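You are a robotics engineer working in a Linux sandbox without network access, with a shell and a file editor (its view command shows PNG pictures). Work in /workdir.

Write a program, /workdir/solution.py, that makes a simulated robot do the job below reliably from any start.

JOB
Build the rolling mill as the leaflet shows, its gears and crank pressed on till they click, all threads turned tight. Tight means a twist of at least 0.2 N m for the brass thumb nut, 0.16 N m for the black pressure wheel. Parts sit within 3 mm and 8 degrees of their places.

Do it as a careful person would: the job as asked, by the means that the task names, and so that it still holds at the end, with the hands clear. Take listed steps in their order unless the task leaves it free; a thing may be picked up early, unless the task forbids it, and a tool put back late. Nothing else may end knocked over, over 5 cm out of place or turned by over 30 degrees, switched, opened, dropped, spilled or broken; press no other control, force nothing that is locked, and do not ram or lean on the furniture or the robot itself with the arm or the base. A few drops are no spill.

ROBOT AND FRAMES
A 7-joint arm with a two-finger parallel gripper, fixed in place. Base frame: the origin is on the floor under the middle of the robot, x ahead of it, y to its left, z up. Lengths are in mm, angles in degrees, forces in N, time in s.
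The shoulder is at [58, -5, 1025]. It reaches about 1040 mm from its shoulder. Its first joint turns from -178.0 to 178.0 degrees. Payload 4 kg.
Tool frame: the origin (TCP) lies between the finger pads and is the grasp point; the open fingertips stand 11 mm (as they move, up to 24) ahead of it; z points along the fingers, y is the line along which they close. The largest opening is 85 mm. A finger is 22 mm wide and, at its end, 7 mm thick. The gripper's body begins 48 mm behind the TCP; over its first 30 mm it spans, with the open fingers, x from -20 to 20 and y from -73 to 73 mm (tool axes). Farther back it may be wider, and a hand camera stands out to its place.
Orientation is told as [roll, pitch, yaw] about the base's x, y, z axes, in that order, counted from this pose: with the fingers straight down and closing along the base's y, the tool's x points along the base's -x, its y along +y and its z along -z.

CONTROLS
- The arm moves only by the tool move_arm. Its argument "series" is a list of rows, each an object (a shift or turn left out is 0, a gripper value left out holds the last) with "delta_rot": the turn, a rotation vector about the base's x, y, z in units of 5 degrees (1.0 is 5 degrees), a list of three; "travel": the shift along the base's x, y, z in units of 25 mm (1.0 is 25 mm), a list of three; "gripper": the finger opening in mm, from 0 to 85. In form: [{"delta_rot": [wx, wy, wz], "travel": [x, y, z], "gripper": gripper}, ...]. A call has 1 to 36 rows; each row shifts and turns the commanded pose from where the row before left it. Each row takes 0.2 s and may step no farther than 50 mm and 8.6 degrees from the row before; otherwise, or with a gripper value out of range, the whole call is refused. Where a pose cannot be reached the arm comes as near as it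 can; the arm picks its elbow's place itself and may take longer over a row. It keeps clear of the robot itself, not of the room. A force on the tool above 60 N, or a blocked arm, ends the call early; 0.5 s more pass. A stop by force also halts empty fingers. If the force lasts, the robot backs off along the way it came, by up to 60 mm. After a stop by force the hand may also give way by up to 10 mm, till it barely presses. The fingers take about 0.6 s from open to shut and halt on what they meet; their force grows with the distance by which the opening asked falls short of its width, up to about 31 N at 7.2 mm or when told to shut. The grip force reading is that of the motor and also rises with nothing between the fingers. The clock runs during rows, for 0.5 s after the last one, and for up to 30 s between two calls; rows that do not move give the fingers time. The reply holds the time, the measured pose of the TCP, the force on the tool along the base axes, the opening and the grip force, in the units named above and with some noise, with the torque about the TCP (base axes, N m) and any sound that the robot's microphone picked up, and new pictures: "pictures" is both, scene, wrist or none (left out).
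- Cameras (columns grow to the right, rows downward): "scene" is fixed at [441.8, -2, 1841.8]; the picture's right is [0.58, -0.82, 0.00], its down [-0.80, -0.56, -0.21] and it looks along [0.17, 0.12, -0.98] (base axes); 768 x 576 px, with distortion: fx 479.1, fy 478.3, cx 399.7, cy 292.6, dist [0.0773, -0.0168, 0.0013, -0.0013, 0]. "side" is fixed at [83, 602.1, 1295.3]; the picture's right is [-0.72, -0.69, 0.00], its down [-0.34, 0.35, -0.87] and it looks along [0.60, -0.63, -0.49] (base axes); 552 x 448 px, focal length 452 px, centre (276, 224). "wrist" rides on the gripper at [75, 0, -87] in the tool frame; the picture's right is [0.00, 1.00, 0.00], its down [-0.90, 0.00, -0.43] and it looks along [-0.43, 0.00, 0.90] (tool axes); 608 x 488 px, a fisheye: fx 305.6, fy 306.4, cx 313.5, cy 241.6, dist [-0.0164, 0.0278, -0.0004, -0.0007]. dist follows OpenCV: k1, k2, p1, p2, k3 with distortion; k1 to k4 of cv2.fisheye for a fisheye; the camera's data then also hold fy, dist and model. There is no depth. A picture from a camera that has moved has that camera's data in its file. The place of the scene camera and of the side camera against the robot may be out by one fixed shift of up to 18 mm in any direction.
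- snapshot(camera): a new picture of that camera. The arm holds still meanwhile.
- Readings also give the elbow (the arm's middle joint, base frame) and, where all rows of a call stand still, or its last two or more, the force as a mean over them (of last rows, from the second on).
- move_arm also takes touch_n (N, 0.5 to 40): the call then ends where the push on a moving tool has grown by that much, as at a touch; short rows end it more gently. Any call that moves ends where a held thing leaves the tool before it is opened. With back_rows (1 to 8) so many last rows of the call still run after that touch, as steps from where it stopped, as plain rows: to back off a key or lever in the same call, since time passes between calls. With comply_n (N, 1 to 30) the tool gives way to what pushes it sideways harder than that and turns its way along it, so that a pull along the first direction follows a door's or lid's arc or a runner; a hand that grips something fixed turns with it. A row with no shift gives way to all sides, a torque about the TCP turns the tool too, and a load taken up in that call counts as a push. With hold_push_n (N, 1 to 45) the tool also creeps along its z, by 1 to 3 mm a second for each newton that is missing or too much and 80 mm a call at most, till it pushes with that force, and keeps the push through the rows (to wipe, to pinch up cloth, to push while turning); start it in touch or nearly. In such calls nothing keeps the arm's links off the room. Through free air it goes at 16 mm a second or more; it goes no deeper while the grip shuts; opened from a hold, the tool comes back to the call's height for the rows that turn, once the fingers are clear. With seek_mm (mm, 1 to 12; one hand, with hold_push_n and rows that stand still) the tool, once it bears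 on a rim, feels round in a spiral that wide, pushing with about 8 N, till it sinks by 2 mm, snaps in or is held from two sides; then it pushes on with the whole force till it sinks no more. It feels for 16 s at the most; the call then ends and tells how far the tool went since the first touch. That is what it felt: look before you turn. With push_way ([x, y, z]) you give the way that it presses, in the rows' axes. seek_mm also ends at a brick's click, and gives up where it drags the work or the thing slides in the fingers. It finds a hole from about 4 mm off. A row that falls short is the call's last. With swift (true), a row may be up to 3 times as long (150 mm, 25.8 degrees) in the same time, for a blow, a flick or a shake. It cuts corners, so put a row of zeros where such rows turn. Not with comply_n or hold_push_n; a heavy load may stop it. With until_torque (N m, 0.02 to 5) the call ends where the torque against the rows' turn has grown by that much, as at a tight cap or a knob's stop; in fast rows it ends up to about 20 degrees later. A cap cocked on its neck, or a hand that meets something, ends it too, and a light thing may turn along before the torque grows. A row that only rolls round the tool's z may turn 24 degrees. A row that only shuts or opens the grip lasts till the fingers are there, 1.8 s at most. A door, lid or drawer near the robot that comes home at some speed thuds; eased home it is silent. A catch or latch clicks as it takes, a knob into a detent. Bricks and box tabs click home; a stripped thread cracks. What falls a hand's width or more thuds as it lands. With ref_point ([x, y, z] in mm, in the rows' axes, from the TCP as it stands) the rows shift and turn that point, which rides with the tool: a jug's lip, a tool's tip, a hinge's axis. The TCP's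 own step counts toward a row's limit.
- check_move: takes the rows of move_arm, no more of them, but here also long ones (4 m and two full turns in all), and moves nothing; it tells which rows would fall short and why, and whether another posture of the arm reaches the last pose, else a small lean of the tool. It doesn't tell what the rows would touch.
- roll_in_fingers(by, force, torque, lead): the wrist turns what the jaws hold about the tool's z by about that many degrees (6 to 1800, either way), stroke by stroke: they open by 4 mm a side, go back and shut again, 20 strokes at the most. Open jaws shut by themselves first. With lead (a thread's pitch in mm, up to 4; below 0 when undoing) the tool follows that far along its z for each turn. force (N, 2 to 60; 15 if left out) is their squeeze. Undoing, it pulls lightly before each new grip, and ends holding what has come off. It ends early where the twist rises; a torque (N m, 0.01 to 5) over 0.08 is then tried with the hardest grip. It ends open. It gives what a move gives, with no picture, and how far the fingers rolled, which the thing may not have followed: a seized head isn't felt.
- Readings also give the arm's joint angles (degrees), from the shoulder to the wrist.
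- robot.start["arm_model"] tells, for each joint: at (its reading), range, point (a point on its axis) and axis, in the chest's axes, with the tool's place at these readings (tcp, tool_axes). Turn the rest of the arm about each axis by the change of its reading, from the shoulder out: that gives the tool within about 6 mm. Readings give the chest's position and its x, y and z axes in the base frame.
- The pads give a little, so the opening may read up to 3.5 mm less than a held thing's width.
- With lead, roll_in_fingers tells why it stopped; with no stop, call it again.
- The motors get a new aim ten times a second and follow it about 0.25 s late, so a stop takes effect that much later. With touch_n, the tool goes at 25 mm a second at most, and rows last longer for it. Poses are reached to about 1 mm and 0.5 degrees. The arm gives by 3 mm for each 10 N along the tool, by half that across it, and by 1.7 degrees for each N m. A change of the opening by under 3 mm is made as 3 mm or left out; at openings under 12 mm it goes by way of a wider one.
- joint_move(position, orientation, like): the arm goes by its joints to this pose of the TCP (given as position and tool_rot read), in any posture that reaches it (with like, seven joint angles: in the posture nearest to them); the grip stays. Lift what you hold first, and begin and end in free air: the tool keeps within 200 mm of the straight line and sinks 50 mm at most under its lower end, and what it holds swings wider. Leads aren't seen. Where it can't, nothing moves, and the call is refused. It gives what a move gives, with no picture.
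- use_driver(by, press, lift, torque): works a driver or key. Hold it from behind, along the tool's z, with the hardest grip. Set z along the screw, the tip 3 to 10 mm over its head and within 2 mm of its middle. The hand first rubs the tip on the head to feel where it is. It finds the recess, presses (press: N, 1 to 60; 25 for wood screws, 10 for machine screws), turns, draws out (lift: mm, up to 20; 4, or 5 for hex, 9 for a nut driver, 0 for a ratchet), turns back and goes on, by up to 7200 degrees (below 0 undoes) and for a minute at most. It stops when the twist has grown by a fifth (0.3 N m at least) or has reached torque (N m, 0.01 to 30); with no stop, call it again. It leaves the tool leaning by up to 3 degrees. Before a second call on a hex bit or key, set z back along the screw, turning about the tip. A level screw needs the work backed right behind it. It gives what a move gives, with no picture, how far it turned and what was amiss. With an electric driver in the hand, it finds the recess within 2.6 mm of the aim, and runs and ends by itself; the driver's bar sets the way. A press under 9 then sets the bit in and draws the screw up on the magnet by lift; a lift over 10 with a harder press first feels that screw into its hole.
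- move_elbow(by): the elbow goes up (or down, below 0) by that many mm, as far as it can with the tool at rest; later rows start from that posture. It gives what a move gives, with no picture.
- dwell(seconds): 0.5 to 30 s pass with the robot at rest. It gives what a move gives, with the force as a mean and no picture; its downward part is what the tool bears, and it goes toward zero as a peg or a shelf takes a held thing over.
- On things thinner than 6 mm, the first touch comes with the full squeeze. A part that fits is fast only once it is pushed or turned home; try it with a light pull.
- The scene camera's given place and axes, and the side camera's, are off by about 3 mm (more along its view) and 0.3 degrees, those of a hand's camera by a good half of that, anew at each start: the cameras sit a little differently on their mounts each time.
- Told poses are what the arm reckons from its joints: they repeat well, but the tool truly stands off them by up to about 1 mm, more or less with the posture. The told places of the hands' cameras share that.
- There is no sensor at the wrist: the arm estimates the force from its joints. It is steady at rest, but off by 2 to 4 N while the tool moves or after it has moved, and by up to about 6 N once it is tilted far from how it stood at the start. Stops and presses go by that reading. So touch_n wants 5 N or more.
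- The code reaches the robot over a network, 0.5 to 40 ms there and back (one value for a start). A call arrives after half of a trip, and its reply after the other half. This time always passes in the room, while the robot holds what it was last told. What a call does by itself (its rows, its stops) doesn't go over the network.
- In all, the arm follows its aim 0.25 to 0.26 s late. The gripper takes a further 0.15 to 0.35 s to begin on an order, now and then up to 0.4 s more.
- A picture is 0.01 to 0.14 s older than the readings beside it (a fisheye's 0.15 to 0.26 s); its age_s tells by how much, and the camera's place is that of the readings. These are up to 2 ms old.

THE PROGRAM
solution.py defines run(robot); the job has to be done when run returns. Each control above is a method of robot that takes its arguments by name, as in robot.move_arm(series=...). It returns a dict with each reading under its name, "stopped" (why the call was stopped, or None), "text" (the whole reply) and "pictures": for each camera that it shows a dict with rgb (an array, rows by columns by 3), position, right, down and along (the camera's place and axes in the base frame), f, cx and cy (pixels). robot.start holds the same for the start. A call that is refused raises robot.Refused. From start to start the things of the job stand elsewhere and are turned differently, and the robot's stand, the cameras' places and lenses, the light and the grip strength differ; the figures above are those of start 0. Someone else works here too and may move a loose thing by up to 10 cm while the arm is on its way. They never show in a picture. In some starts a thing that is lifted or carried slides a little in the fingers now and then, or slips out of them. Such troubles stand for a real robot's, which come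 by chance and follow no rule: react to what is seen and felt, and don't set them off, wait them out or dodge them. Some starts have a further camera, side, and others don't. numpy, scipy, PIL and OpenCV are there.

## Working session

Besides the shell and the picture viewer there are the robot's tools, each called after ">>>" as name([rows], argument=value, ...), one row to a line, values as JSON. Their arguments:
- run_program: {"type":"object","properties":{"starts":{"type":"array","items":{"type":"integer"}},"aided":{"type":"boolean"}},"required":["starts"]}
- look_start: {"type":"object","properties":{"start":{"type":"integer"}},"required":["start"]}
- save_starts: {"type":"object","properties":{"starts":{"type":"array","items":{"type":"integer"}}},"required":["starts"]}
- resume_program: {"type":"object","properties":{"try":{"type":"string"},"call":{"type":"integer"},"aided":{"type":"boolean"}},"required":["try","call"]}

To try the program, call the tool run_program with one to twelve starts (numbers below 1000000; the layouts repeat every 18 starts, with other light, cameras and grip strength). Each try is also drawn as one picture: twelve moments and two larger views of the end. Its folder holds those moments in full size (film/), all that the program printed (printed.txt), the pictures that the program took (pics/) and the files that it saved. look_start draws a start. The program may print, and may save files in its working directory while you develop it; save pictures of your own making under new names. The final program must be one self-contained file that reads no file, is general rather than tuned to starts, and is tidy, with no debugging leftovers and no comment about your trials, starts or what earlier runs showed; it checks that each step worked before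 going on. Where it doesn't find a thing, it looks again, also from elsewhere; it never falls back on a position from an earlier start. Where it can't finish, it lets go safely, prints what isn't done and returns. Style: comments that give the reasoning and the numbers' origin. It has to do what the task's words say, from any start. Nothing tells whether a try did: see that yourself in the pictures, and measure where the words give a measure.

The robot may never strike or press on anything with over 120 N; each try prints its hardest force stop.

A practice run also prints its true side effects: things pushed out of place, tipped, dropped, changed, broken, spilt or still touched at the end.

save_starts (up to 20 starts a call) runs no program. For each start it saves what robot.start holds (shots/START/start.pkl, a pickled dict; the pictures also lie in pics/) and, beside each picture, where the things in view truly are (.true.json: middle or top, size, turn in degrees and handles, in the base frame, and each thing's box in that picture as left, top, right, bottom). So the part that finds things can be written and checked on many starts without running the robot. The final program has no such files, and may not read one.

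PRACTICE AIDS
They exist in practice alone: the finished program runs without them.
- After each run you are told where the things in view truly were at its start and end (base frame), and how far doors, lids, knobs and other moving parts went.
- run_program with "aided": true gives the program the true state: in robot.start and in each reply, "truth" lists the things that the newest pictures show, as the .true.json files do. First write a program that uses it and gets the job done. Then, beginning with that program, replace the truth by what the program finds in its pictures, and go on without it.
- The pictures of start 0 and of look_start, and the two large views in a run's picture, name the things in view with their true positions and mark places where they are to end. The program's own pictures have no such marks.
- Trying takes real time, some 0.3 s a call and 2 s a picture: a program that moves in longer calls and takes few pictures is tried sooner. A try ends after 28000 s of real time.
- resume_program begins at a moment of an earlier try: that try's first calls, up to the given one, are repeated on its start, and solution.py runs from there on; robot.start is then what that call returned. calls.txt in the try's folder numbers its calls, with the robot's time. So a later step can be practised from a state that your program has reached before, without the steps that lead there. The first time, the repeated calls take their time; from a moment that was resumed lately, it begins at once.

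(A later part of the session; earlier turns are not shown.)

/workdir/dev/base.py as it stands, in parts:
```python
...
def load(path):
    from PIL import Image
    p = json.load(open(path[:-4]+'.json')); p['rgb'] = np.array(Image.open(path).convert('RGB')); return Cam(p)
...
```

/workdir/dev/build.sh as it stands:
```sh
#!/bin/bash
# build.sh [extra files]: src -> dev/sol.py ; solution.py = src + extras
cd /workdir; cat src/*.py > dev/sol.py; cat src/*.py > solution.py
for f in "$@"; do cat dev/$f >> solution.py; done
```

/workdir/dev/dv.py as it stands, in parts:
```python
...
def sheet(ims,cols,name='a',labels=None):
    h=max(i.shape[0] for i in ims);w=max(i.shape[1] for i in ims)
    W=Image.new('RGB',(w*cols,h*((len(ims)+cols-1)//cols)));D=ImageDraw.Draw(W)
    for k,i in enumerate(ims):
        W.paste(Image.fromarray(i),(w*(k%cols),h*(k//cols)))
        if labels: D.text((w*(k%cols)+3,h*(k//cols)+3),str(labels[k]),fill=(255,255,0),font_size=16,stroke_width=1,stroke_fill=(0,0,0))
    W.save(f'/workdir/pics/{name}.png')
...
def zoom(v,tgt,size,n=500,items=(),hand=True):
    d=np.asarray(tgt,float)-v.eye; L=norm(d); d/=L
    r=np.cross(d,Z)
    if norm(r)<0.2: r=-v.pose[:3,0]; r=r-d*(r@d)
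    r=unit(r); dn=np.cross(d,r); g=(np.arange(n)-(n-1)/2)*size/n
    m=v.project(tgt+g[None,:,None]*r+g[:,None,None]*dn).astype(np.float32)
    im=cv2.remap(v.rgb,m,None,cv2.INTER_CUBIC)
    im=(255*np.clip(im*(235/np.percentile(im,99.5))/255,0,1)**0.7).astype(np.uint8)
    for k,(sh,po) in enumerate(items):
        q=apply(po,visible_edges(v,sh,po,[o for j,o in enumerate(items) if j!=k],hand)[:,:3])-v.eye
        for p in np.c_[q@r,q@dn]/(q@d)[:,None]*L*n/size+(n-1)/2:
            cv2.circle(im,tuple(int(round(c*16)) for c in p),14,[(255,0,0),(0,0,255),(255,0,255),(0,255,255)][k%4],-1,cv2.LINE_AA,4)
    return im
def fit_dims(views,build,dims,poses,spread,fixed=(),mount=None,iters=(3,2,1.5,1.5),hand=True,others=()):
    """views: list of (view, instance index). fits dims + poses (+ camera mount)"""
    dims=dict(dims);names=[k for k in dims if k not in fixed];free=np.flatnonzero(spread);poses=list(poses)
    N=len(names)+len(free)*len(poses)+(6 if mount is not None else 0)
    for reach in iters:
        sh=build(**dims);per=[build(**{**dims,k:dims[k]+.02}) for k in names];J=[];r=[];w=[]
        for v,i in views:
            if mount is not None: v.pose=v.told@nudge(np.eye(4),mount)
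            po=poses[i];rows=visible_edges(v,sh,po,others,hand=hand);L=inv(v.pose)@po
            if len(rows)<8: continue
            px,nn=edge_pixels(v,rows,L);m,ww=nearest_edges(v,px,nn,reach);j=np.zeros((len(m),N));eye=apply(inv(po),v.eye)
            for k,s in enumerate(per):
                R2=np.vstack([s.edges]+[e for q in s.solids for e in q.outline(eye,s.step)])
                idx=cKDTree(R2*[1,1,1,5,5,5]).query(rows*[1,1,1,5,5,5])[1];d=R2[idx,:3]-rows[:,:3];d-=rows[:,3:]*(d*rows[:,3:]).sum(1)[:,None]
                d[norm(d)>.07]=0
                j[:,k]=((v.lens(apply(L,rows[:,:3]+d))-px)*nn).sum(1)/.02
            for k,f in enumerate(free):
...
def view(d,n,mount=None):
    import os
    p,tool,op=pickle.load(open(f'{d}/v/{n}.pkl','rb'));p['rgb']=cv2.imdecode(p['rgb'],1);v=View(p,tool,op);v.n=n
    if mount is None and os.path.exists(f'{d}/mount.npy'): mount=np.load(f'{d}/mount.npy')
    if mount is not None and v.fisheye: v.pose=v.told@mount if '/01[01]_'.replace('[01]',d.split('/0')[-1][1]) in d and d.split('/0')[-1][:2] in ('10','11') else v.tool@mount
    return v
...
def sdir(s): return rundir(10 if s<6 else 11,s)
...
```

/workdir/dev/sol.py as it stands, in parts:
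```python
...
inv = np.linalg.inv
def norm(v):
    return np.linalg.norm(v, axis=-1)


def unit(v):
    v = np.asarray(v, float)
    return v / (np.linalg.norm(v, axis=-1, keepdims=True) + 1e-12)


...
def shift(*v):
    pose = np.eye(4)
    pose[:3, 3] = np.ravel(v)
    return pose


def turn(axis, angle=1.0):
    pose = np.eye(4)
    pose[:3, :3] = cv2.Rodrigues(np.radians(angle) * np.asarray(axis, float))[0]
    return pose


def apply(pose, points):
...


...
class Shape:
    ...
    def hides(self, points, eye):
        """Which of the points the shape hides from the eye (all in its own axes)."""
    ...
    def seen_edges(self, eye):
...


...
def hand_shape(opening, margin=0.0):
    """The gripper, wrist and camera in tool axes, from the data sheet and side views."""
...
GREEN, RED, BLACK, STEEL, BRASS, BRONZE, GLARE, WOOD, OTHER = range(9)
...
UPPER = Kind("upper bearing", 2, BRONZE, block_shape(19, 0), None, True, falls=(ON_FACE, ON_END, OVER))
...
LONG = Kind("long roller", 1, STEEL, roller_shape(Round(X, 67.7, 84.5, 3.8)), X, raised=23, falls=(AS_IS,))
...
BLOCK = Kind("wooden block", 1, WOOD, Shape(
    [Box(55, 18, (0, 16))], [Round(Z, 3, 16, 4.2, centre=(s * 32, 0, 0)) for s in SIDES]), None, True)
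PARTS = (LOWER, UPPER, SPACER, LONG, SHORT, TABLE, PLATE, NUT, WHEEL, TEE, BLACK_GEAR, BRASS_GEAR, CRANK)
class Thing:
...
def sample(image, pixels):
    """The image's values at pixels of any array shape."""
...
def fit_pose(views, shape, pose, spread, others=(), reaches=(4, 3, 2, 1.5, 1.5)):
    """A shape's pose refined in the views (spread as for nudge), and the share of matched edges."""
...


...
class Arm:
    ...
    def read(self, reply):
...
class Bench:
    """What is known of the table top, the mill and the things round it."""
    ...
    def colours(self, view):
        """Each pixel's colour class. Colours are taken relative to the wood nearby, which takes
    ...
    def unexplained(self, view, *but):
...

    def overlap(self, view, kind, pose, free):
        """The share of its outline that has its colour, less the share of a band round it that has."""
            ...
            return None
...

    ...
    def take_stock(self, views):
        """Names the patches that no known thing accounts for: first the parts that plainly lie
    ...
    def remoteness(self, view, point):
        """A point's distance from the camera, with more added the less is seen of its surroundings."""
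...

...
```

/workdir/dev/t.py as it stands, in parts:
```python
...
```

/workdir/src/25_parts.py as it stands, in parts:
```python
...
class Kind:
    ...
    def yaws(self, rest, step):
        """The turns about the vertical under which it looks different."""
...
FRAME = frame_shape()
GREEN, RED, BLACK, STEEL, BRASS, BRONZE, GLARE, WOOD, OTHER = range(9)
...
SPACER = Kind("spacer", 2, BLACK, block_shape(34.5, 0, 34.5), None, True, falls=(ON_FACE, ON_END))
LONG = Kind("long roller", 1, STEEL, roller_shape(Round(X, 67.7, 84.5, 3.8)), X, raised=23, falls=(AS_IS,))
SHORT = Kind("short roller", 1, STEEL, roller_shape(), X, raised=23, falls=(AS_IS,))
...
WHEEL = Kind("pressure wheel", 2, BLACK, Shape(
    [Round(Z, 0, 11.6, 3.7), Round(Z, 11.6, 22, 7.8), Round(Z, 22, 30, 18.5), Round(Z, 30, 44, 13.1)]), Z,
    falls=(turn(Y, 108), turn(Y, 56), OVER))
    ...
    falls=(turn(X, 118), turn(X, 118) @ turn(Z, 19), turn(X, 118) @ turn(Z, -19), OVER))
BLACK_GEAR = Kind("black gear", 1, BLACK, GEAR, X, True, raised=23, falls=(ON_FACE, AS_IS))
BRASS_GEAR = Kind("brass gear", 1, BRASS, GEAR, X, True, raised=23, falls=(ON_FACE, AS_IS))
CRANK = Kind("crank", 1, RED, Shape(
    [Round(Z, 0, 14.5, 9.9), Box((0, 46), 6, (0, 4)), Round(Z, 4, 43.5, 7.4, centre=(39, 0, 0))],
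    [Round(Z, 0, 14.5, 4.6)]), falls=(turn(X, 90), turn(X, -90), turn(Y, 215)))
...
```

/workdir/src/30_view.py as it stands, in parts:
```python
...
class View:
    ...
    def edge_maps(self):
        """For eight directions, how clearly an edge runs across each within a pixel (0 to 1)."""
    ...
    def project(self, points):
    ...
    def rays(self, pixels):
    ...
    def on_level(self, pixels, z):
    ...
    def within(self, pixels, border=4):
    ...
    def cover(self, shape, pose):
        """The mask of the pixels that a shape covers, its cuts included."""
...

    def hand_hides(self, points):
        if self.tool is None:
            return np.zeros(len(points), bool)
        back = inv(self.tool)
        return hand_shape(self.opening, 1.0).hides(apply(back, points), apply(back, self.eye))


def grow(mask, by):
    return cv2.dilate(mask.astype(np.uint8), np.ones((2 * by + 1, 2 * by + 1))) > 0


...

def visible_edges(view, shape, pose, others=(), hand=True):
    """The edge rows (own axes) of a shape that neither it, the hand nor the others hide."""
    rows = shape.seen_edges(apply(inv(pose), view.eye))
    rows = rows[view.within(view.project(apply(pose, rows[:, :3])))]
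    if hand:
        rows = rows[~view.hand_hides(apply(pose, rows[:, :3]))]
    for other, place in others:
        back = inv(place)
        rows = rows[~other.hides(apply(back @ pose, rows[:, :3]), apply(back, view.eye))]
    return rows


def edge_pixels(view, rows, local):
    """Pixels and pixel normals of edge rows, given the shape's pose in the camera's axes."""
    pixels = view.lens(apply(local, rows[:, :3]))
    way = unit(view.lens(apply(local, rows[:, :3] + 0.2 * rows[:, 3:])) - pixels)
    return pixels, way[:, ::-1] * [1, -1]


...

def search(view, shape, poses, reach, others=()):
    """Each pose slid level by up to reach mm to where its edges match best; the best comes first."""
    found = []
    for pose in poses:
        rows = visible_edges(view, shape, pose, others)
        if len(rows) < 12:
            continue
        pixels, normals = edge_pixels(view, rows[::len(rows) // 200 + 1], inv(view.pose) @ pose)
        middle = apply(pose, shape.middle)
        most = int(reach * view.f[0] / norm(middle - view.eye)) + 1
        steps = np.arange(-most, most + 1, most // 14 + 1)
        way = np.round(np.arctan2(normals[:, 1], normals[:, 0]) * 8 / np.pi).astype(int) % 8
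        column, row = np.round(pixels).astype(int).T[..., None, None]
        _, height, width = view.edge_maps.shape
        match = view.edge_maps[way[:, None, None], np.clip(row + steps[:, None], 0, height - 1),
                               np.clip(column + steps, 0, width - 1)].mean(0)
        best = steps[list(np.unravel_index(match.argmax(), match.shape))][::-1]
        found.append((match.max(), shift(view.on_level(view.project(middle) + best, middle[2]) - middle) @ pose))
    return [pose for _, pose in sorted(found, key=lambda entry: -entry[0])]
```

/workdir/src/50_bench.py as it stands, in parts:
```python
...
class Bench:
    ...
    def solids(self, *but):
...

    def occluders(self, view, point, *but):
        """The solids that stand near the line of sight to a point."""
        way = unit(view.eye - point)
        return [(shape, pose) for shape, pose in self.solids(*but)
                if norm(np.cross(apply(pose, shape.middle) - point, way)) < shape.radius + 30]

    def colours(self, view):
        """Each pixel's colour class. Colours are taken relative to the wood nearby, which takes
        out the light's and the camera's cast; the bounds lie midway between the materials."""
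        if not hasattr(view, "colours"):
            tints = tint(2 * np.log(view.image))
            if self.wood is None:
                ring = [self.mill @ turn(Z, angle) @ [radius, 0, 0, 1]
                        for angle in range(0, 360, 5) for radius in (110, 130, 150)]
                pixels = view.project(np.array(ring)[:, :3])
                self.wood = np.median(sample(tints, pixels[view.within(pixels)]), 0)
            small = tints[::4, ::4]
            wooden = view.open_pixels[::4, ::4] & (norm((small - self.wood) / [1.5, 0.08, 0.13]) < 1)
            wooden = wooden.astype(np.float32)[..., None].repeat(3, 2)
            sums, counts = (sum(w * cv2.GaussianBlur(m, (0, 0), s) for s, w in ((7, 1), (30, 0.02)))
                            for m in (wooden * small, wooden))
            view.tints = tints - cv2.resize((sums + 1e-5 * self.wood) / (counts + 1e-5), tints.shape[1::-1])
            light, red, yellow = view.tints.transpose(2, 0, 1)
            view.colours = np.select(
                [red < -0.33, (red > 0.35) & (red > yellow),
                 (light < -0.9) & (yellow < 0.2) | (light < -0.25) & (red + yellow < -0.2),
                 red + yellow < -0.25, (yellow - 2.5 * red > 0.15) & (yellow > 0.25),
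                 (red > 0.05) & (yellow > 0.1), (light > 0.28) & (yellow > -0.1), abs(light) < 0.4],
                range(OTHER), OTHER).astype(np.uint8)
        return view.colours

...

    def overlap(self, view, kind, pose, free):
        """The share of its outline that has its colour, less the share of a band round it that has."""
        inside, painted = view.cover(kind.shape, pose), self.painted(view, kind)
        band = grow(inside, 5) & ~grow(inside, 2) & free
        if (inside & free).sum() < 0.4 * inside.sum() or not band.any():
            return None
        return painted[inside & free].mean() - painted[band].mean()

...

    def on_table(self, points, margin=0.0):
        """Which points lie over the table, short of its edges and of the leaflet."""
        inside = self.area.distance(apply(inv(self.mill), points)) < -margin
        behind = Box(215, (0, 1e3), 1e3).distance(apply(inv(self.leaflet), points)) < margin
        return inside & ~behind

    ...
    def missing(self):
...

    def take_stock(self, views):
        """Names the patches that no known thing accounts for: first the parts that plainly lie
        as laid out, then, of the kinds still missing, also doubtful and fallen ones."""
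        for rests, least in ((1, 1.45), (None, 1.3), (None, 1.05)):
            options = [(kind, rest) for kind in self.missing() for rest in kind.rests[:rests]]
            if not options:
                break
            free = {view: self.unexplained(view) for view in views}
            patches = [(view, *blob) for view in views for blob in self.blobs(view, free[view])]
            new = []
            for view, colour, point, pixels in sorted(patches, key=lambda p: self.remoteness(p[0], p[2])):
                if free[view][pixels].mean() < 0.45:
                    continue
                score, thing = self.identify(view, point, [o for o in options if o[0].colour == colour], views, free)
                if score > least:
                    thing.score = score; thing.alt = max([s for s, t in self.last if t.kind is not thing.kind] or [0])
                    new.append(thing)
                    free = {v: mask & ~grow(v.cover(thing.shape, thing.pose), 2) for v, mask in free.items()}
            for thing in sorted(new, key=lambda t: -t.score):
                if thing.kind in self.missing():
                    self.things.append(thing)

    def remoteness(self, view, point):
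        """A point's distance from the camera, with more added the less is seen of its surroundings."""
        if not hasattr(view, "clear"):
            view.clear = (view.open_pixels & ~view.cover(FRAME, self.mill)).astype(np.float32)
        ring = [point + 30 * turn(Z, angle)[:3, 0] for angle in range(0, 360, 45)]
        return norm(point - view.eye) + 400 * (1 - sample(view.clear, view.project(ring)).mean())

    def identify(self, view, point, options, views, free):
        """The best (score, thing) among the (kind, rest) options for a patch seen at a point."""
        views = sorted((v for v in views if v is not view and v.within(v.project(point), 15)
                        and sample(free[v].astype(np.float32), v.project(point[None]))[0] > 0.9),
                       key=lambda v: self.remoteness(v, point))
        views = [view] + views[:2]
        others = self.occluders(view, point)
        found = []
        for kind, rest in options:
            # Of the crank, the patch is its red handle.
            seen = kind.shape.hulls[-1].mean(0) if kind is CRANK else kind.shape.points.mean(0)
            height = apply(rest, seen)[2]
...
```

View /workdir/pics/a.png

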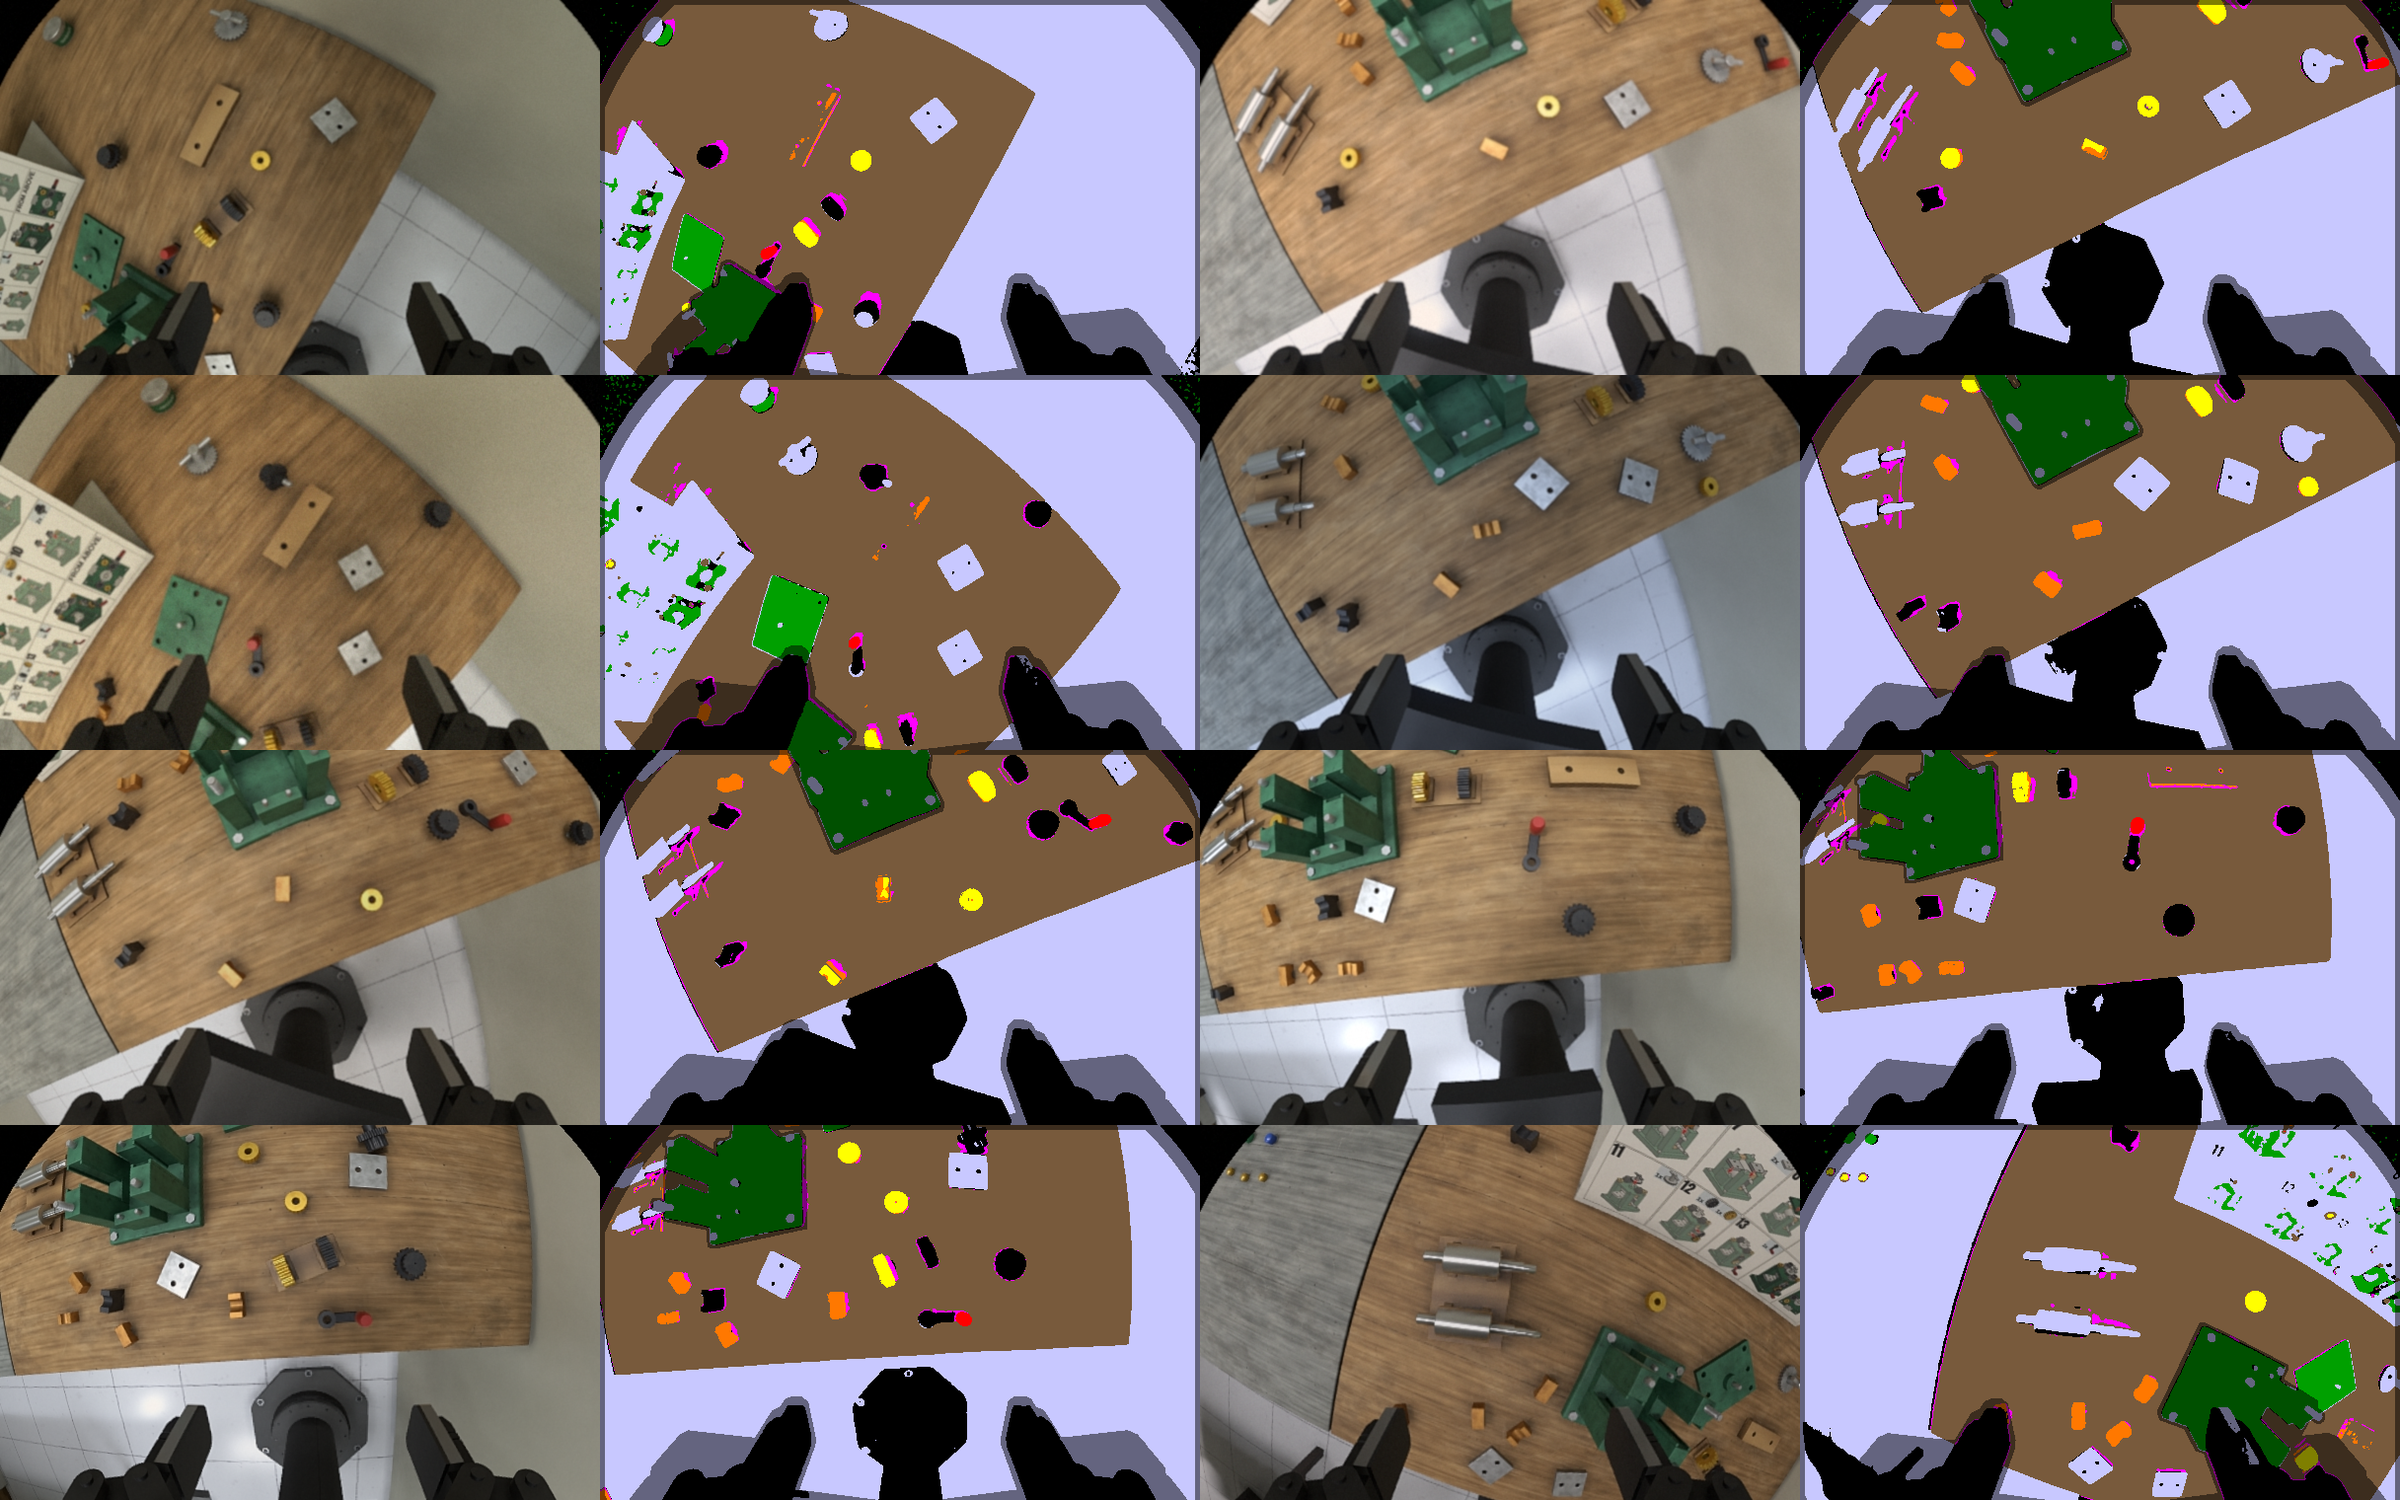

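```bash
ls -la /tmp/o*.png; sleep 120; cat /tmp/bash_jobs.1000/c78eb979718a/stdout /tmp/bash_jobs.1000/c78eb979718a/stderr
```

```text
-rw-r--r-- 1 agent agent 465515 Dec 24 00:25 /tmp/o0.png
-rw-r--r-- 1 agent agent 551174 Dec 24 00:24 /tmp/o1.png
-rw-r--r-- 1 agent agent 431800 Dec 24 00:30 /tmp/o10.png
-rw-r--r-- 1 agent agent 452240 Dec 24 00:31 /tmp/o11.png
-rw-r--r-- 1 agent agent 470441 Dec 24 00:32 /tmp/o12.png
-rw-r--r-- 1 agent agent 421092 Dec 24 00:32 /tmp/o13.png
-rw-r--r-- 1 agent agent 444492 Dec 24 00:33 /tmp/o15.png
-rw-r--r-- 1 agent agent 482242 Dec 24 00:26 /tmp/o2.png
-rw-r--r-- 1 agent agent 452296 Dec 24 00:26 /tmp/o3.png
-rw-r--r-- 1 agent agent 455375 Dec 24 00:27 /tmp/o4.png
-rw-r--r-- 1 agent agent 466131 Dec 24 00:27 /tmp/o5.png
-rw-r--r-- 1 agent agent 478675 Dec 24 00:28 /tmp/o6.png
-rw-r--r-- 1 agent agent 448406 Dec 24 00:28 /tmp/o7.png
-rw-r--r-- 1 agent agent 442944 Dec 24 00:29 /tmp/o8.png
-rw-r--r-- 1 agent agent 517363 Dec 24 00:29 /tmp/o9.png
0 [-358. -230.] [498. 562.] [-108.  250.] -11 MISS [] [('long ', 1.08), ('short', 1.16), ('woode', 0.92)] short 0.07 85s
1 [-358. -230.] [498. 554.] [-10. 242.] 1 MISS ['long roller'] [('short', 1.25), ('thumb', 1.47), ('woode', 0.96)] lower 0.05 80s
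2 [-358. -230.] [498. 562.] [-104.  233.] 2 MISS [] [('long ', 1.07), ('short', 1.2), ('woode', 0.97)] long  0.00 73s
3 [-362. -230.] [498. 558.] [ 12. 253.] 11 MISS ['long roller', 'short roller'] [('space', 1.32), ('press', 1.35), ('woode', 0.94)] press 0.01 74s
4 [-358. -230.] [498. 562.] [-102.  221.] -2 MISS ['long roller', 'short roller'] [('press', 1.32), ('thumb', 1.41), ('woode', 0.91)] lower 0.02 68s
5 [-358. -230.] [498. 550.] [ 38. 211.] 5 MISS [] [('press', 1.11), ('short', 1.15), ('woode', 0.93)] lower 0.00 78s
6 [-358. -230.] [498. 550.] [  6. 237.] -1 MISS [] [('long ', 1.12), ('short', 1.25), ('woode', 0.95)] long  0.03 59s
7 [-358. -230.] [498. 386.] [-14. 243.] -3 MISS [] [('long ', 1.09), ('short', 1.15), ('woode', 0.93)] long  0.03 66s
8 [-358. -230.] [498. 554.] [-64. 233.] -12 MISS ['long roller'] [('short', 1.06), ('black', 1.31), ('woode', 0.95)] short 0.06 87s
9 [-362. -230.] [498. 562.] [-42. 231.] -3 MISS [] [('short', 1.06), ('long ', 1.17), ('woode', 0.89)] long  0.05 67s
10 [-362. -230.] [498. 514.] [ 74. 245.] 17 MISS [] [('short', 1.07), ('long ', 1.16), ('woode', 0.93)] long  0.01 69s
11 [-362. -230.] [498.   554.85] [-42. 228.] -5 MISS ['pressure wheel'] [('long ', 1.15), ('short', 1.18), ('woode', 0.94)] long  0.02 79s
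12 [-358. -230.] [498. 350.] [ 54. 206.] 3 MISS [] [('long ', 1.15), ('short', 1.2), ('woode', 0.95)] long  0.03 76s
13 [-362. -230.] [498. 450.] [ 98. 215.] 5 MISS [] [('long ', 1.11), ('short', 1.16), ('woode', 0.97)] long  0.01 64s
14 [-358. -230.] [498. 562.] [-108.  208.] -1 MISS [] [('long ', 1.19), ('short', 1.26), ('woode', 0.93)] long  0.01 74s
15 [-358. -230.] [498. 374.] [ 16. 245.] 2 MISS [] [('long ', 1.14), ('short', 1.21), ('woode', 0.94)] long  0.03 71s
16 [-358. -230.] [498. 398.] [-44. 202.] 1 MISS [] [('long ', 1.2), ('short', 1.31), ('woode', 0.96)] lower 0.08 70s
17 [-358. -230.] [498.   438.33] [146. 226.] 8 MISS [] [('long ', 1.08), ('short', 1.09), ('woode', 0.94)] lower 0.12 60s
```

```bash
cd /workdir/dev; cat >> dv.py <<'E'
KINDS={k.name:k for k in PARTS+(BLOCK,)}
def layout(s):
    m,lo,hi,lf,th=pickle.load(open(f'/workdir/dev/layout{s}.pkl','rb'));B=Bench(m);B.area.lo,B.area.hi,B.leaflet=lo,hi,lf;B.things=[Thing(KINDS[n],p) for n,p in th];return B
def sviews(s): d=sdir(s);return [view(d,n) for n in range(3,len(glob.glob(d+'/v/*'))+1)]
E
cat > t2.py <<'E'
from dv import *
ims=[];L=[]
for s in (5,):
    B=layout(s);vs=sviews(s);B.colours(vs[0])
    for t in B.things:
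        w=sorted(vs,key=lambda v:B.remoteness(v,t.middle));v=w[0]
        p,e=fit_pose(w[:3],t.shape,t.pose,[3,3,3,0,0,3]);o=B.overlap(v,t.kind,t.pose,B.unexplained(v,t))
        ims.append(zoom(v,t.middle,t.shape.radius*2.6,280,[(t.shape,t.pose)]));L.append(f'{t.kind.name[:6]} {e:.2f} {o:.2f} dz{p[2,3]-t.pose[2,3]:.1f}')
sheet(ims,7,labels=L)
import cProfile,pstats
B.things=[];cProfile.run('B.take_stock(vs)','/tmp/p');pstats.Stats('/tmp/p').sort_stats('cumtime').print_stats(22)
E
python t2.py | cut -c1-130 | tail -26
```

```text
   ncalls  tottime  percall  cumtime  percall filename:lineno(function)
        1    0.000    0.000   97.973   97.973 {built-in method builtins.exec}
        1    0.000    0.000   97.973   97.973 <string>:1(<module>)
        1    0.010    0.010   97.972   97.972 /workdir/dev/sol.py:792(take_stock)
      157    0.087    0.001   97.357    0.620 /workdir/dev/sol.py:821(identify)
    19053    0.322    0.000   70.983    0.004 /workdir/dev/sol.py:425(visible_edges)
      518    4.076    0.008   62.968    0.122 /workdir/dev/sol.py:502(search)
    47658    8.875    0.000   55.373    0.001 /workdir/dev/sol.py:170(hides)
   542846    2.107    0.000   46.366    0.000 /workdir/dev/sol.py:165(distance)
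    19053    0.333    0.000   39.475    0.002 /workdir/dev/sol.py:184(seen_edges)
     1434    0.013    0.000   30.502    0.021 /workdir/dev/sol.py:494(fit_pose)
  2135674   16.825    0.000   26.249    0.000 /workdir/dev/sol.py:113(distance)
    19053    0.051    0.000   16.542    0.001 /workdir/dev/sol.py:405(hand_hides)
  2084710   15.779    0.000   15.779    0.000 /workdir/dev/sol.py:87(distance)
     1434    0.961    0.001   14.401    0.010 /workdir/dev/sol.py:463(fit_edges)
    69372    0.798    0.000   10.774    0.000 /workdir/dev/sol.py:136(outline)
    21275    2.453    0.000    8.350    0.000 /workdir/dev/sol.py:444(nearest_edges)
  1944244    6.913    0.000    6.913    0.000 {method 'reduce' of 'numpy.ufunc' objects}
   138744    1.316    0.000    5.504    0.000 /workdir/dev/sol.py:129(line)
   245205    0.168    0.000    3.980    0.000 /workdir/dev/sol.py:18(norm)
   189003    2.689    0.000    3.518    0.000 /workdir/dev/sol.py:351(lens)
```

View /workdir/pics/a.png

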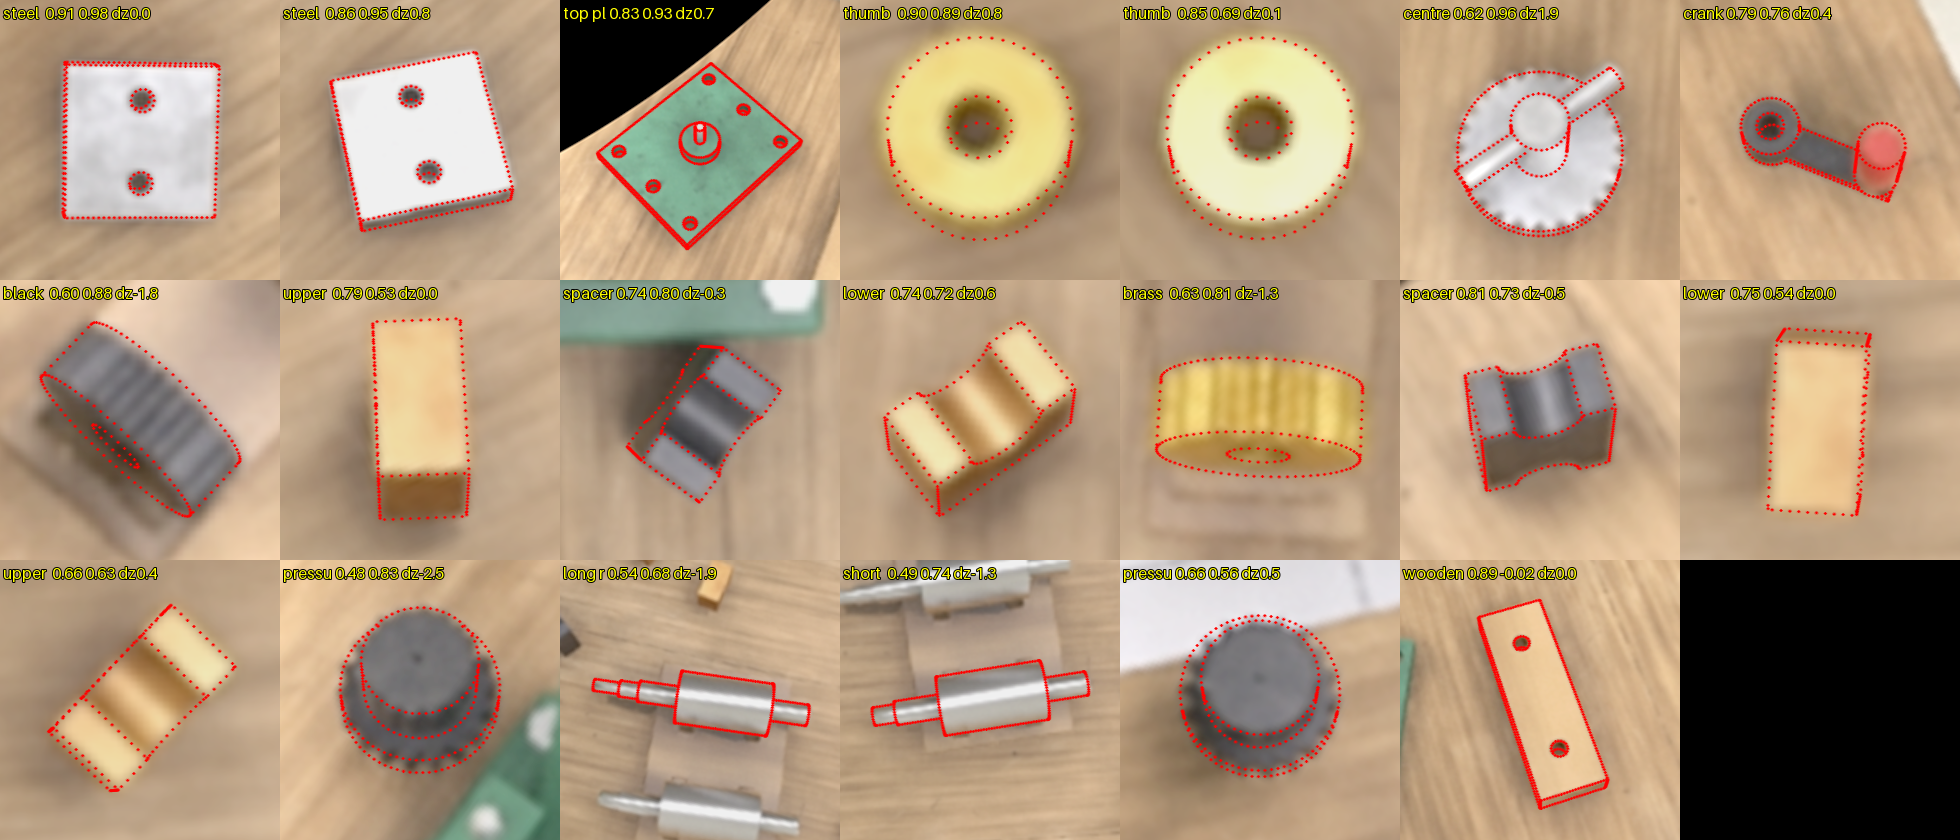

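```bash
cd /workdir; python - <<'E'
p='src/25_parts.py';s=open(p).read()
s=s.replace("X, raised=23,","X, raised=21.5,").replace("True, raised=23,","True, raised=22,")
open(p,'w').write(s)
p='src/30_view.py';s=open(p).read()
a=s.index('def visible_edges');b=s.index('def edge_pixels')
s=s[:a]+'''def visible_edges(view, shape, pose, others=()):
    """The edge rows (own axes) of a shape that neither it, the hand nor the others hide."""
    rows = shape.seen_edges(apply(inv(pose), view.eye))
    rows = rows[view.within(view.project(apply(pose, rows[:, :3])))]
    if view.tool is not None and not view.marked(view.open_pixels, apply(pose, rows[:, :3])).all():
        others = [(hand_shape(view.opening, 1.0), view.tool), *others]
    middle = apply(pose, shape.middle)
    for other, place in others:
        aside = norm(np.cross(apply(place, other.middle) - middle, unit(view.eye - middle)))
        if aside < shape.radius + other.radius:
            back = inv(place)
            rows = rows[~other.hides(apply(back @ pose, rows[:, :3]), apply(back, view.eye))]
    return rows


'''+s[b:]
a=s.index('    def hand_hides');b=s.index('def grow')
s=s[:a]+'''    def marked(self, mask, points):
        """A mask's values where the points appear."""
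        pixels = np.clip(np.round(self.project(points)).astype(int), 0, np.array(mask.shape[::-1]) - 1)
        return mask[pixels[..., 1], pixels[..., 0]]


'''+s[b:]
s=s.replace('''def search(view, shape, poses, reach, others=()):
    """Each pose slid level by up to reach mm to where its edges match best; the best comes first."""''','''def search(view, shape, poses, reach, mask):
    """Each pose slid level by up to reach mm to where its edges in the mask match best, best first."""''')
s=s.replace('''        rows = visible_edges(view, shape, pose, others)
        if len(rows) < 12:''','''        rows = shape.seen_edges(apply(inv(pose), view.eye))
        rows = rows[view.marked(mask, apply(pose, rows[:, :3]))]
        if len(rows) < 25:''')
open(p,'w').write(s)
p='src/50_bench.py';s=open(p).read()
a=s.index('    def occluders');b=s.index('    def colours');s=s[:a]+s[b:]
a=s.index('    def overlap');b=s.index('    def on_table')
s=s[:a]+'''    def table_pixels(self, view):
        if not hasattr(view, "table"):
            pixels = np.indices(view.rgb.shape[:2])[::-1, 1::3, 1::3].transpose(1, 2, 0)
            table = self.on_table(view.on_level(pixels, self.level), 3) & (view.rays(pixels)[..., 2] < -0.3)
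            view.table = cv2.resize(table.astype(np.uint8), view.rgb.shape[1::-1]) > 0
        return view.table

    def overlap(self, view, kind, pose, free):
        """The share of its outline that has its colour, less the share of a band round it that has."""
        inside, painted = view.cover(kind.shape, pose), self.painted(view, kind)
        band = grow(inside, 4) & ~grow(inside, 1) & free & self.table_pixels(view)
        inside = ~grow(~inside, 1)
        if (inside & free).sum() <= 0.4 * inside.sum() or not band.any():
            return None
        share = painted[inside & free].mean() - painted[band].mean()
        if kind.colour == BRONZE:
            # The two bearings differ in their notch alone, so a flat face has to look even.
            lines = np.zeros_like(inside)
            column, row = np.round(view.project(apply(pose, visible_edges(view, kind.shape, pose)[:, :3]))).T
            lines[row.astype(int), column.astype(int)] = True
            faces = inside & free & ~grow(lines, 2)
            share -= 0.5 * view.edge_maps[:, faces].max(0, initial=0).sum() / (faces.sum() + 20)
        if kind is SHORT:
            # Likewise the short roller is told from the long one by what lies beyond its end.
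            share -= 0.3 * view.marked(painted & free, apply(pose, [[x, 0, 0] for x in range(73, 82)])).mean()
        return share

    def blobs(self, view, free):
        """Patches of the parts' colours on the table: (colour, middle of what they show, pixels)."""
        for colour in range(GLARE):
            mask = np.isin(self.colours(view), [colour] + [GLARE] * (colour in (BRASS, BRONZE)))
            mask = (mask & free & self.table_pixels(view)).astype(np.uint8)
            mask = grow(cv2.morphologyEx(mask, cv2.MORPH_OPEN, np.ones((5, 5))), 1)
            count, labels, stats, centres = cv2.connectedComponentsWithStats(mask.astype(np.uint8))
            for k in range(1, count):
                point = view.on_level(centres[k], self.level + 15)
                area = stats[k, cv2.CC_STAT_AREA] * (norm(point - view.eye) / view.f[0]) ** 2
                # The least that a part shows is the crank handle's end, 170 square mm.
                if 130 < area < 20000 and norm(point - view.eye) < 600:
                    yield colour, point, np.nonzero(labels == k)

'''+s[b:]
a=s.index('    def take_stock')
s=s[:a]+'''    def take_stock(self, views):
        """Names the patches that no known thing accounts for: first the parts that plainly lie
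        as laid out, then, of the kinds still missing, also fallen and doubtful ones."""
        for rests, least in ((1, 1.35), (None, 1.35), (None, 1.15)):
            options = [(kind, rest) for kind in self.missing() for rest in kind.rests[:rests]]
            if not options:
                break
            free = {view: self.unexplained(view) for view in views}
            patches = [(view, *blob) for view in views for blob in self.blobs(view, free[view])]
            new, tried = [], []
            for view, colour, point, pixels in sorted(patches, key=lambda p: self.remoteness(p[0], p[2])):
                if free[view][pixels].mean() < 0.45 or sum(c == colour and norm(p - point) < 25 for c, p in tried) > 1:
                    continue
                tried.append((colour, point))
                score, thing = self.identify(view, point, [o for o in options if o[0].colour == colour], free)
                if score > least:
                    thing.score = score; thing.alt = max([s for s, t in self.last if t.kind is not thing.kind] or [0])
                    new.append(thing)
                    free = {v: mask & ~grow(v.cover(thing.shape, thing.pose), 2) for v, mask in free.items()}
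            for thing in sorted(new, key=lambda t: -t.score):
                if thing.kind in self.missing():
                    self.things.append(thing)

    def remoteness(self, view, point):
        """A point's distance from the camera, with more added the less is seen of its surroundings."""
        if not hasattr(view, "clear"):
            view.clear = view.open_pixels & ~view.cover(FRAME, self.mill)
        ring = [point + 30 * turn(Z, angle)[:3, 0] for angle in range(0, 360, 45)]
        return norm(point - view.eye) + 400 * (1 - view.marked(view.clear, ring).mean())

    def identify(self, view, point, options, free):
        """The best (score, thing) among the (kind, rest) options for a patch seen at a point.

        The score adds the shares of matching edges and colour: 1.4 and more for the right part.
        """
        near = sorted((v for v in free if v is not view and self.remoteness(v, point) < 520),
                      key=lambda v: self.remoteness(v, point))
        views, found = [view] + near[:1], []
        for kind, rest in options:
            # Of the crank, the patch is its red handle; of a roller, its body.
            seen = kind.shape.hulls[{CRANK: -1, WHEEL: 2}.get(kind, 0)].mean(0)
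            middle = view.on_level(view.project(point), self.level + apply(rest, seen)[2])
            poses = [shift(middle) @ turn(Z, yaw) @ shift(-apply(rest, seen)) @ rest
                     for yaw in kind.yaws(rest, 15 if kind.shape.radius < 40 else 6)]
            possible = grow(self.painted(view, kind), 6) | ~free[view]
            poses = [p for p in poses if view.marked(possible, apply(p, kind.shape.points[::5])).mean() > 0.7]
            for pose in search(view, kind.shape, poses, 6 + 0.35 * kind.shape.radius, free[view])[:2]:
                pose, edges = fit_pose(views, kind.shape, pose, [5, 5, 0, 0, 0, 8], self.solids())
                shares = [self.overlap(v, kind, pose, free[v]) for v in views]
                found.append((edges + np.mean([s for s in shares if s is not None] or [0]), Thing(kind, pose)))
        self.last = found
        return max(found, key=lambda entry: entry[0], default=(0, None))
'''
open(p,'w').write(s)
p='dev/dv.py';s=open(p).read()
s=s.replace("if j!=k],hand)","if j!=k])").replace("others,hand=hand)","others)")
open(p,'w').write(s)
E
cd dev; ./build.sh; export OMP_NUM_THREADS=1; (python t.py 0 > /tmp/a0 & python t.py 1 > /tmp/a1; wait); sort -n /tmp/a0 /tmp/a1 | sed 's/\[-3.*MISS//'; python -c "
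from dv import *
sheet([np.array(Image.open(f'/tmp/o{s}.png')) for s in range(9)],3,labels=range(9));sheet([np.array(Image.open(f'/tmp/o{s}.png')) for s in range(9,18)],3,'b',labels=range(9,18))"
```

```text
0  [] [('short', 1.19), ('lower', 1.24), ('woode', 0.92)] short 0.06 23s
1  [] [('long ', 1.28), ('lower', 1.36), ('woode', 0.96)] short 0.08 11s
2  [] [('long ', 1.29), ('short', 1.31), ('woode', 0.97)] short 0.06 20s
3  ['long roller', 'short roller'] [('lower', 1.18), ('lower', 1.25), ('woode', 0.94)] upper 0.14 16s
4  [] [('lower', 1.22), ('long ', 1.22), ('woode', 0.91)] short 0.06 16s
5  ['lower bearing'] [('short', 1.27), ('long ', 1.34), ('woode', 0.93)] short 0.05 20s
6  [] [('lower', 1.26), ('long ', 1.28), ('woode', 0.95)] short 0.07 12s
7  [] [('short', 1.16), ('long ', 1.17), ('woode', 0.93)] short 0.02 20s
8  [] [('short', 1.22), ('lower', 1.35), ('woode', 0.95)] long  0.03 18s
9  [] [('short', 1.2), ('long ', 1.29), ('woode', 0.89)] short 0.05 16s
10  [] [('short', 1.18), ('lower', 1.25), ('woode', 0.93)] short 0.05 16s
11  [] [('long ', 1.24), ('short', 1.25), ('woode', 0.94)] short 0.07 23s
12  [] [('short', 1.33), ('long ', 1.33), ('woode', 0.95)] short 0.08 20s
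13  [] [('long ', 1.28), ('short', 1.28), ('woode', 0.97)] short 0.15 23s
14  [] [('long ', 1.29), ('lower', 1.35), ('woode', 0.93)] short 0.08 15s
15  [] [('lower', 1.28), ('long ', 1.28), ('woode', 0.94)] short 0.00 12s
16  [] [('long ', 1.16), ('short', 1.39), ('woode', 0.96)] lower 0.09 15s
17  [] [('long ', 1.23), ('short', 1.28), ('woode', 0.94)] short 0.09 18s
```

```bash
cd /workdir; python - <<'E'
p='src/50_bench.py';s=open(p).read()
a=s.index('        share = painted[inside');b=s.index('        if kind is SHORT')
s=s[:a]+'''        spilt = painted & (self.colours(view) != BLACK) if kind.colour == STEEL else painted
        share = painted[inside & free].mean() - spilt[band].mean()
        if kind.colour == BRONZE:
            # The two bearings differ in where their notch is, so the face opposite has to look even.
            back, out = (19, 1) if kind is UPPER else (0, -1)
            if out * unit(apply(inv(pose), view.eye))[2] > 0.5:
                light = sample(view.tints, view.project(apply(pose, [[0, y, back] for y in range(-10, 11)])))
                share -= min(0.4, 3 * light[:, 0].std())
'''+s[b:]
open(p,'w').write(s)
E
cd dev; ./build.sh; cat > t2.py <<'E'
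from dv import *
ims=[];L=[]
for s in (0,7,15,16):
    B=layout(s);vs=sviews(s);B.colours(vs[0])
    for t in B.things:
      if t.kind in (LONG,SHORT):
        w=sorted(vs,key=lambda v:B.remoteness(v,t.middle));v=w[0]
        p,e=fit_pose(w[:4],t.shape,t.pose,[3,3,3,0,0,3]);o=B.overlap(v,t.kind,t.pose,B.unexplained(v,t));e=fit_pose(w[:1],t.shape,t.pose,[3,3,0,0,0,3])[1]
        ims.append(zoom(v,t.middle,170,480,[(t.shape,t.pose)]));L.append(f'{t.kind.name[:6]} {e:.2f} {o:.2f} dz{p[2,3]-t.pose[2,3]:.1f}')
sheet(ims,4,labels=L)
E
python t2.py
```

```text
(no output)
```

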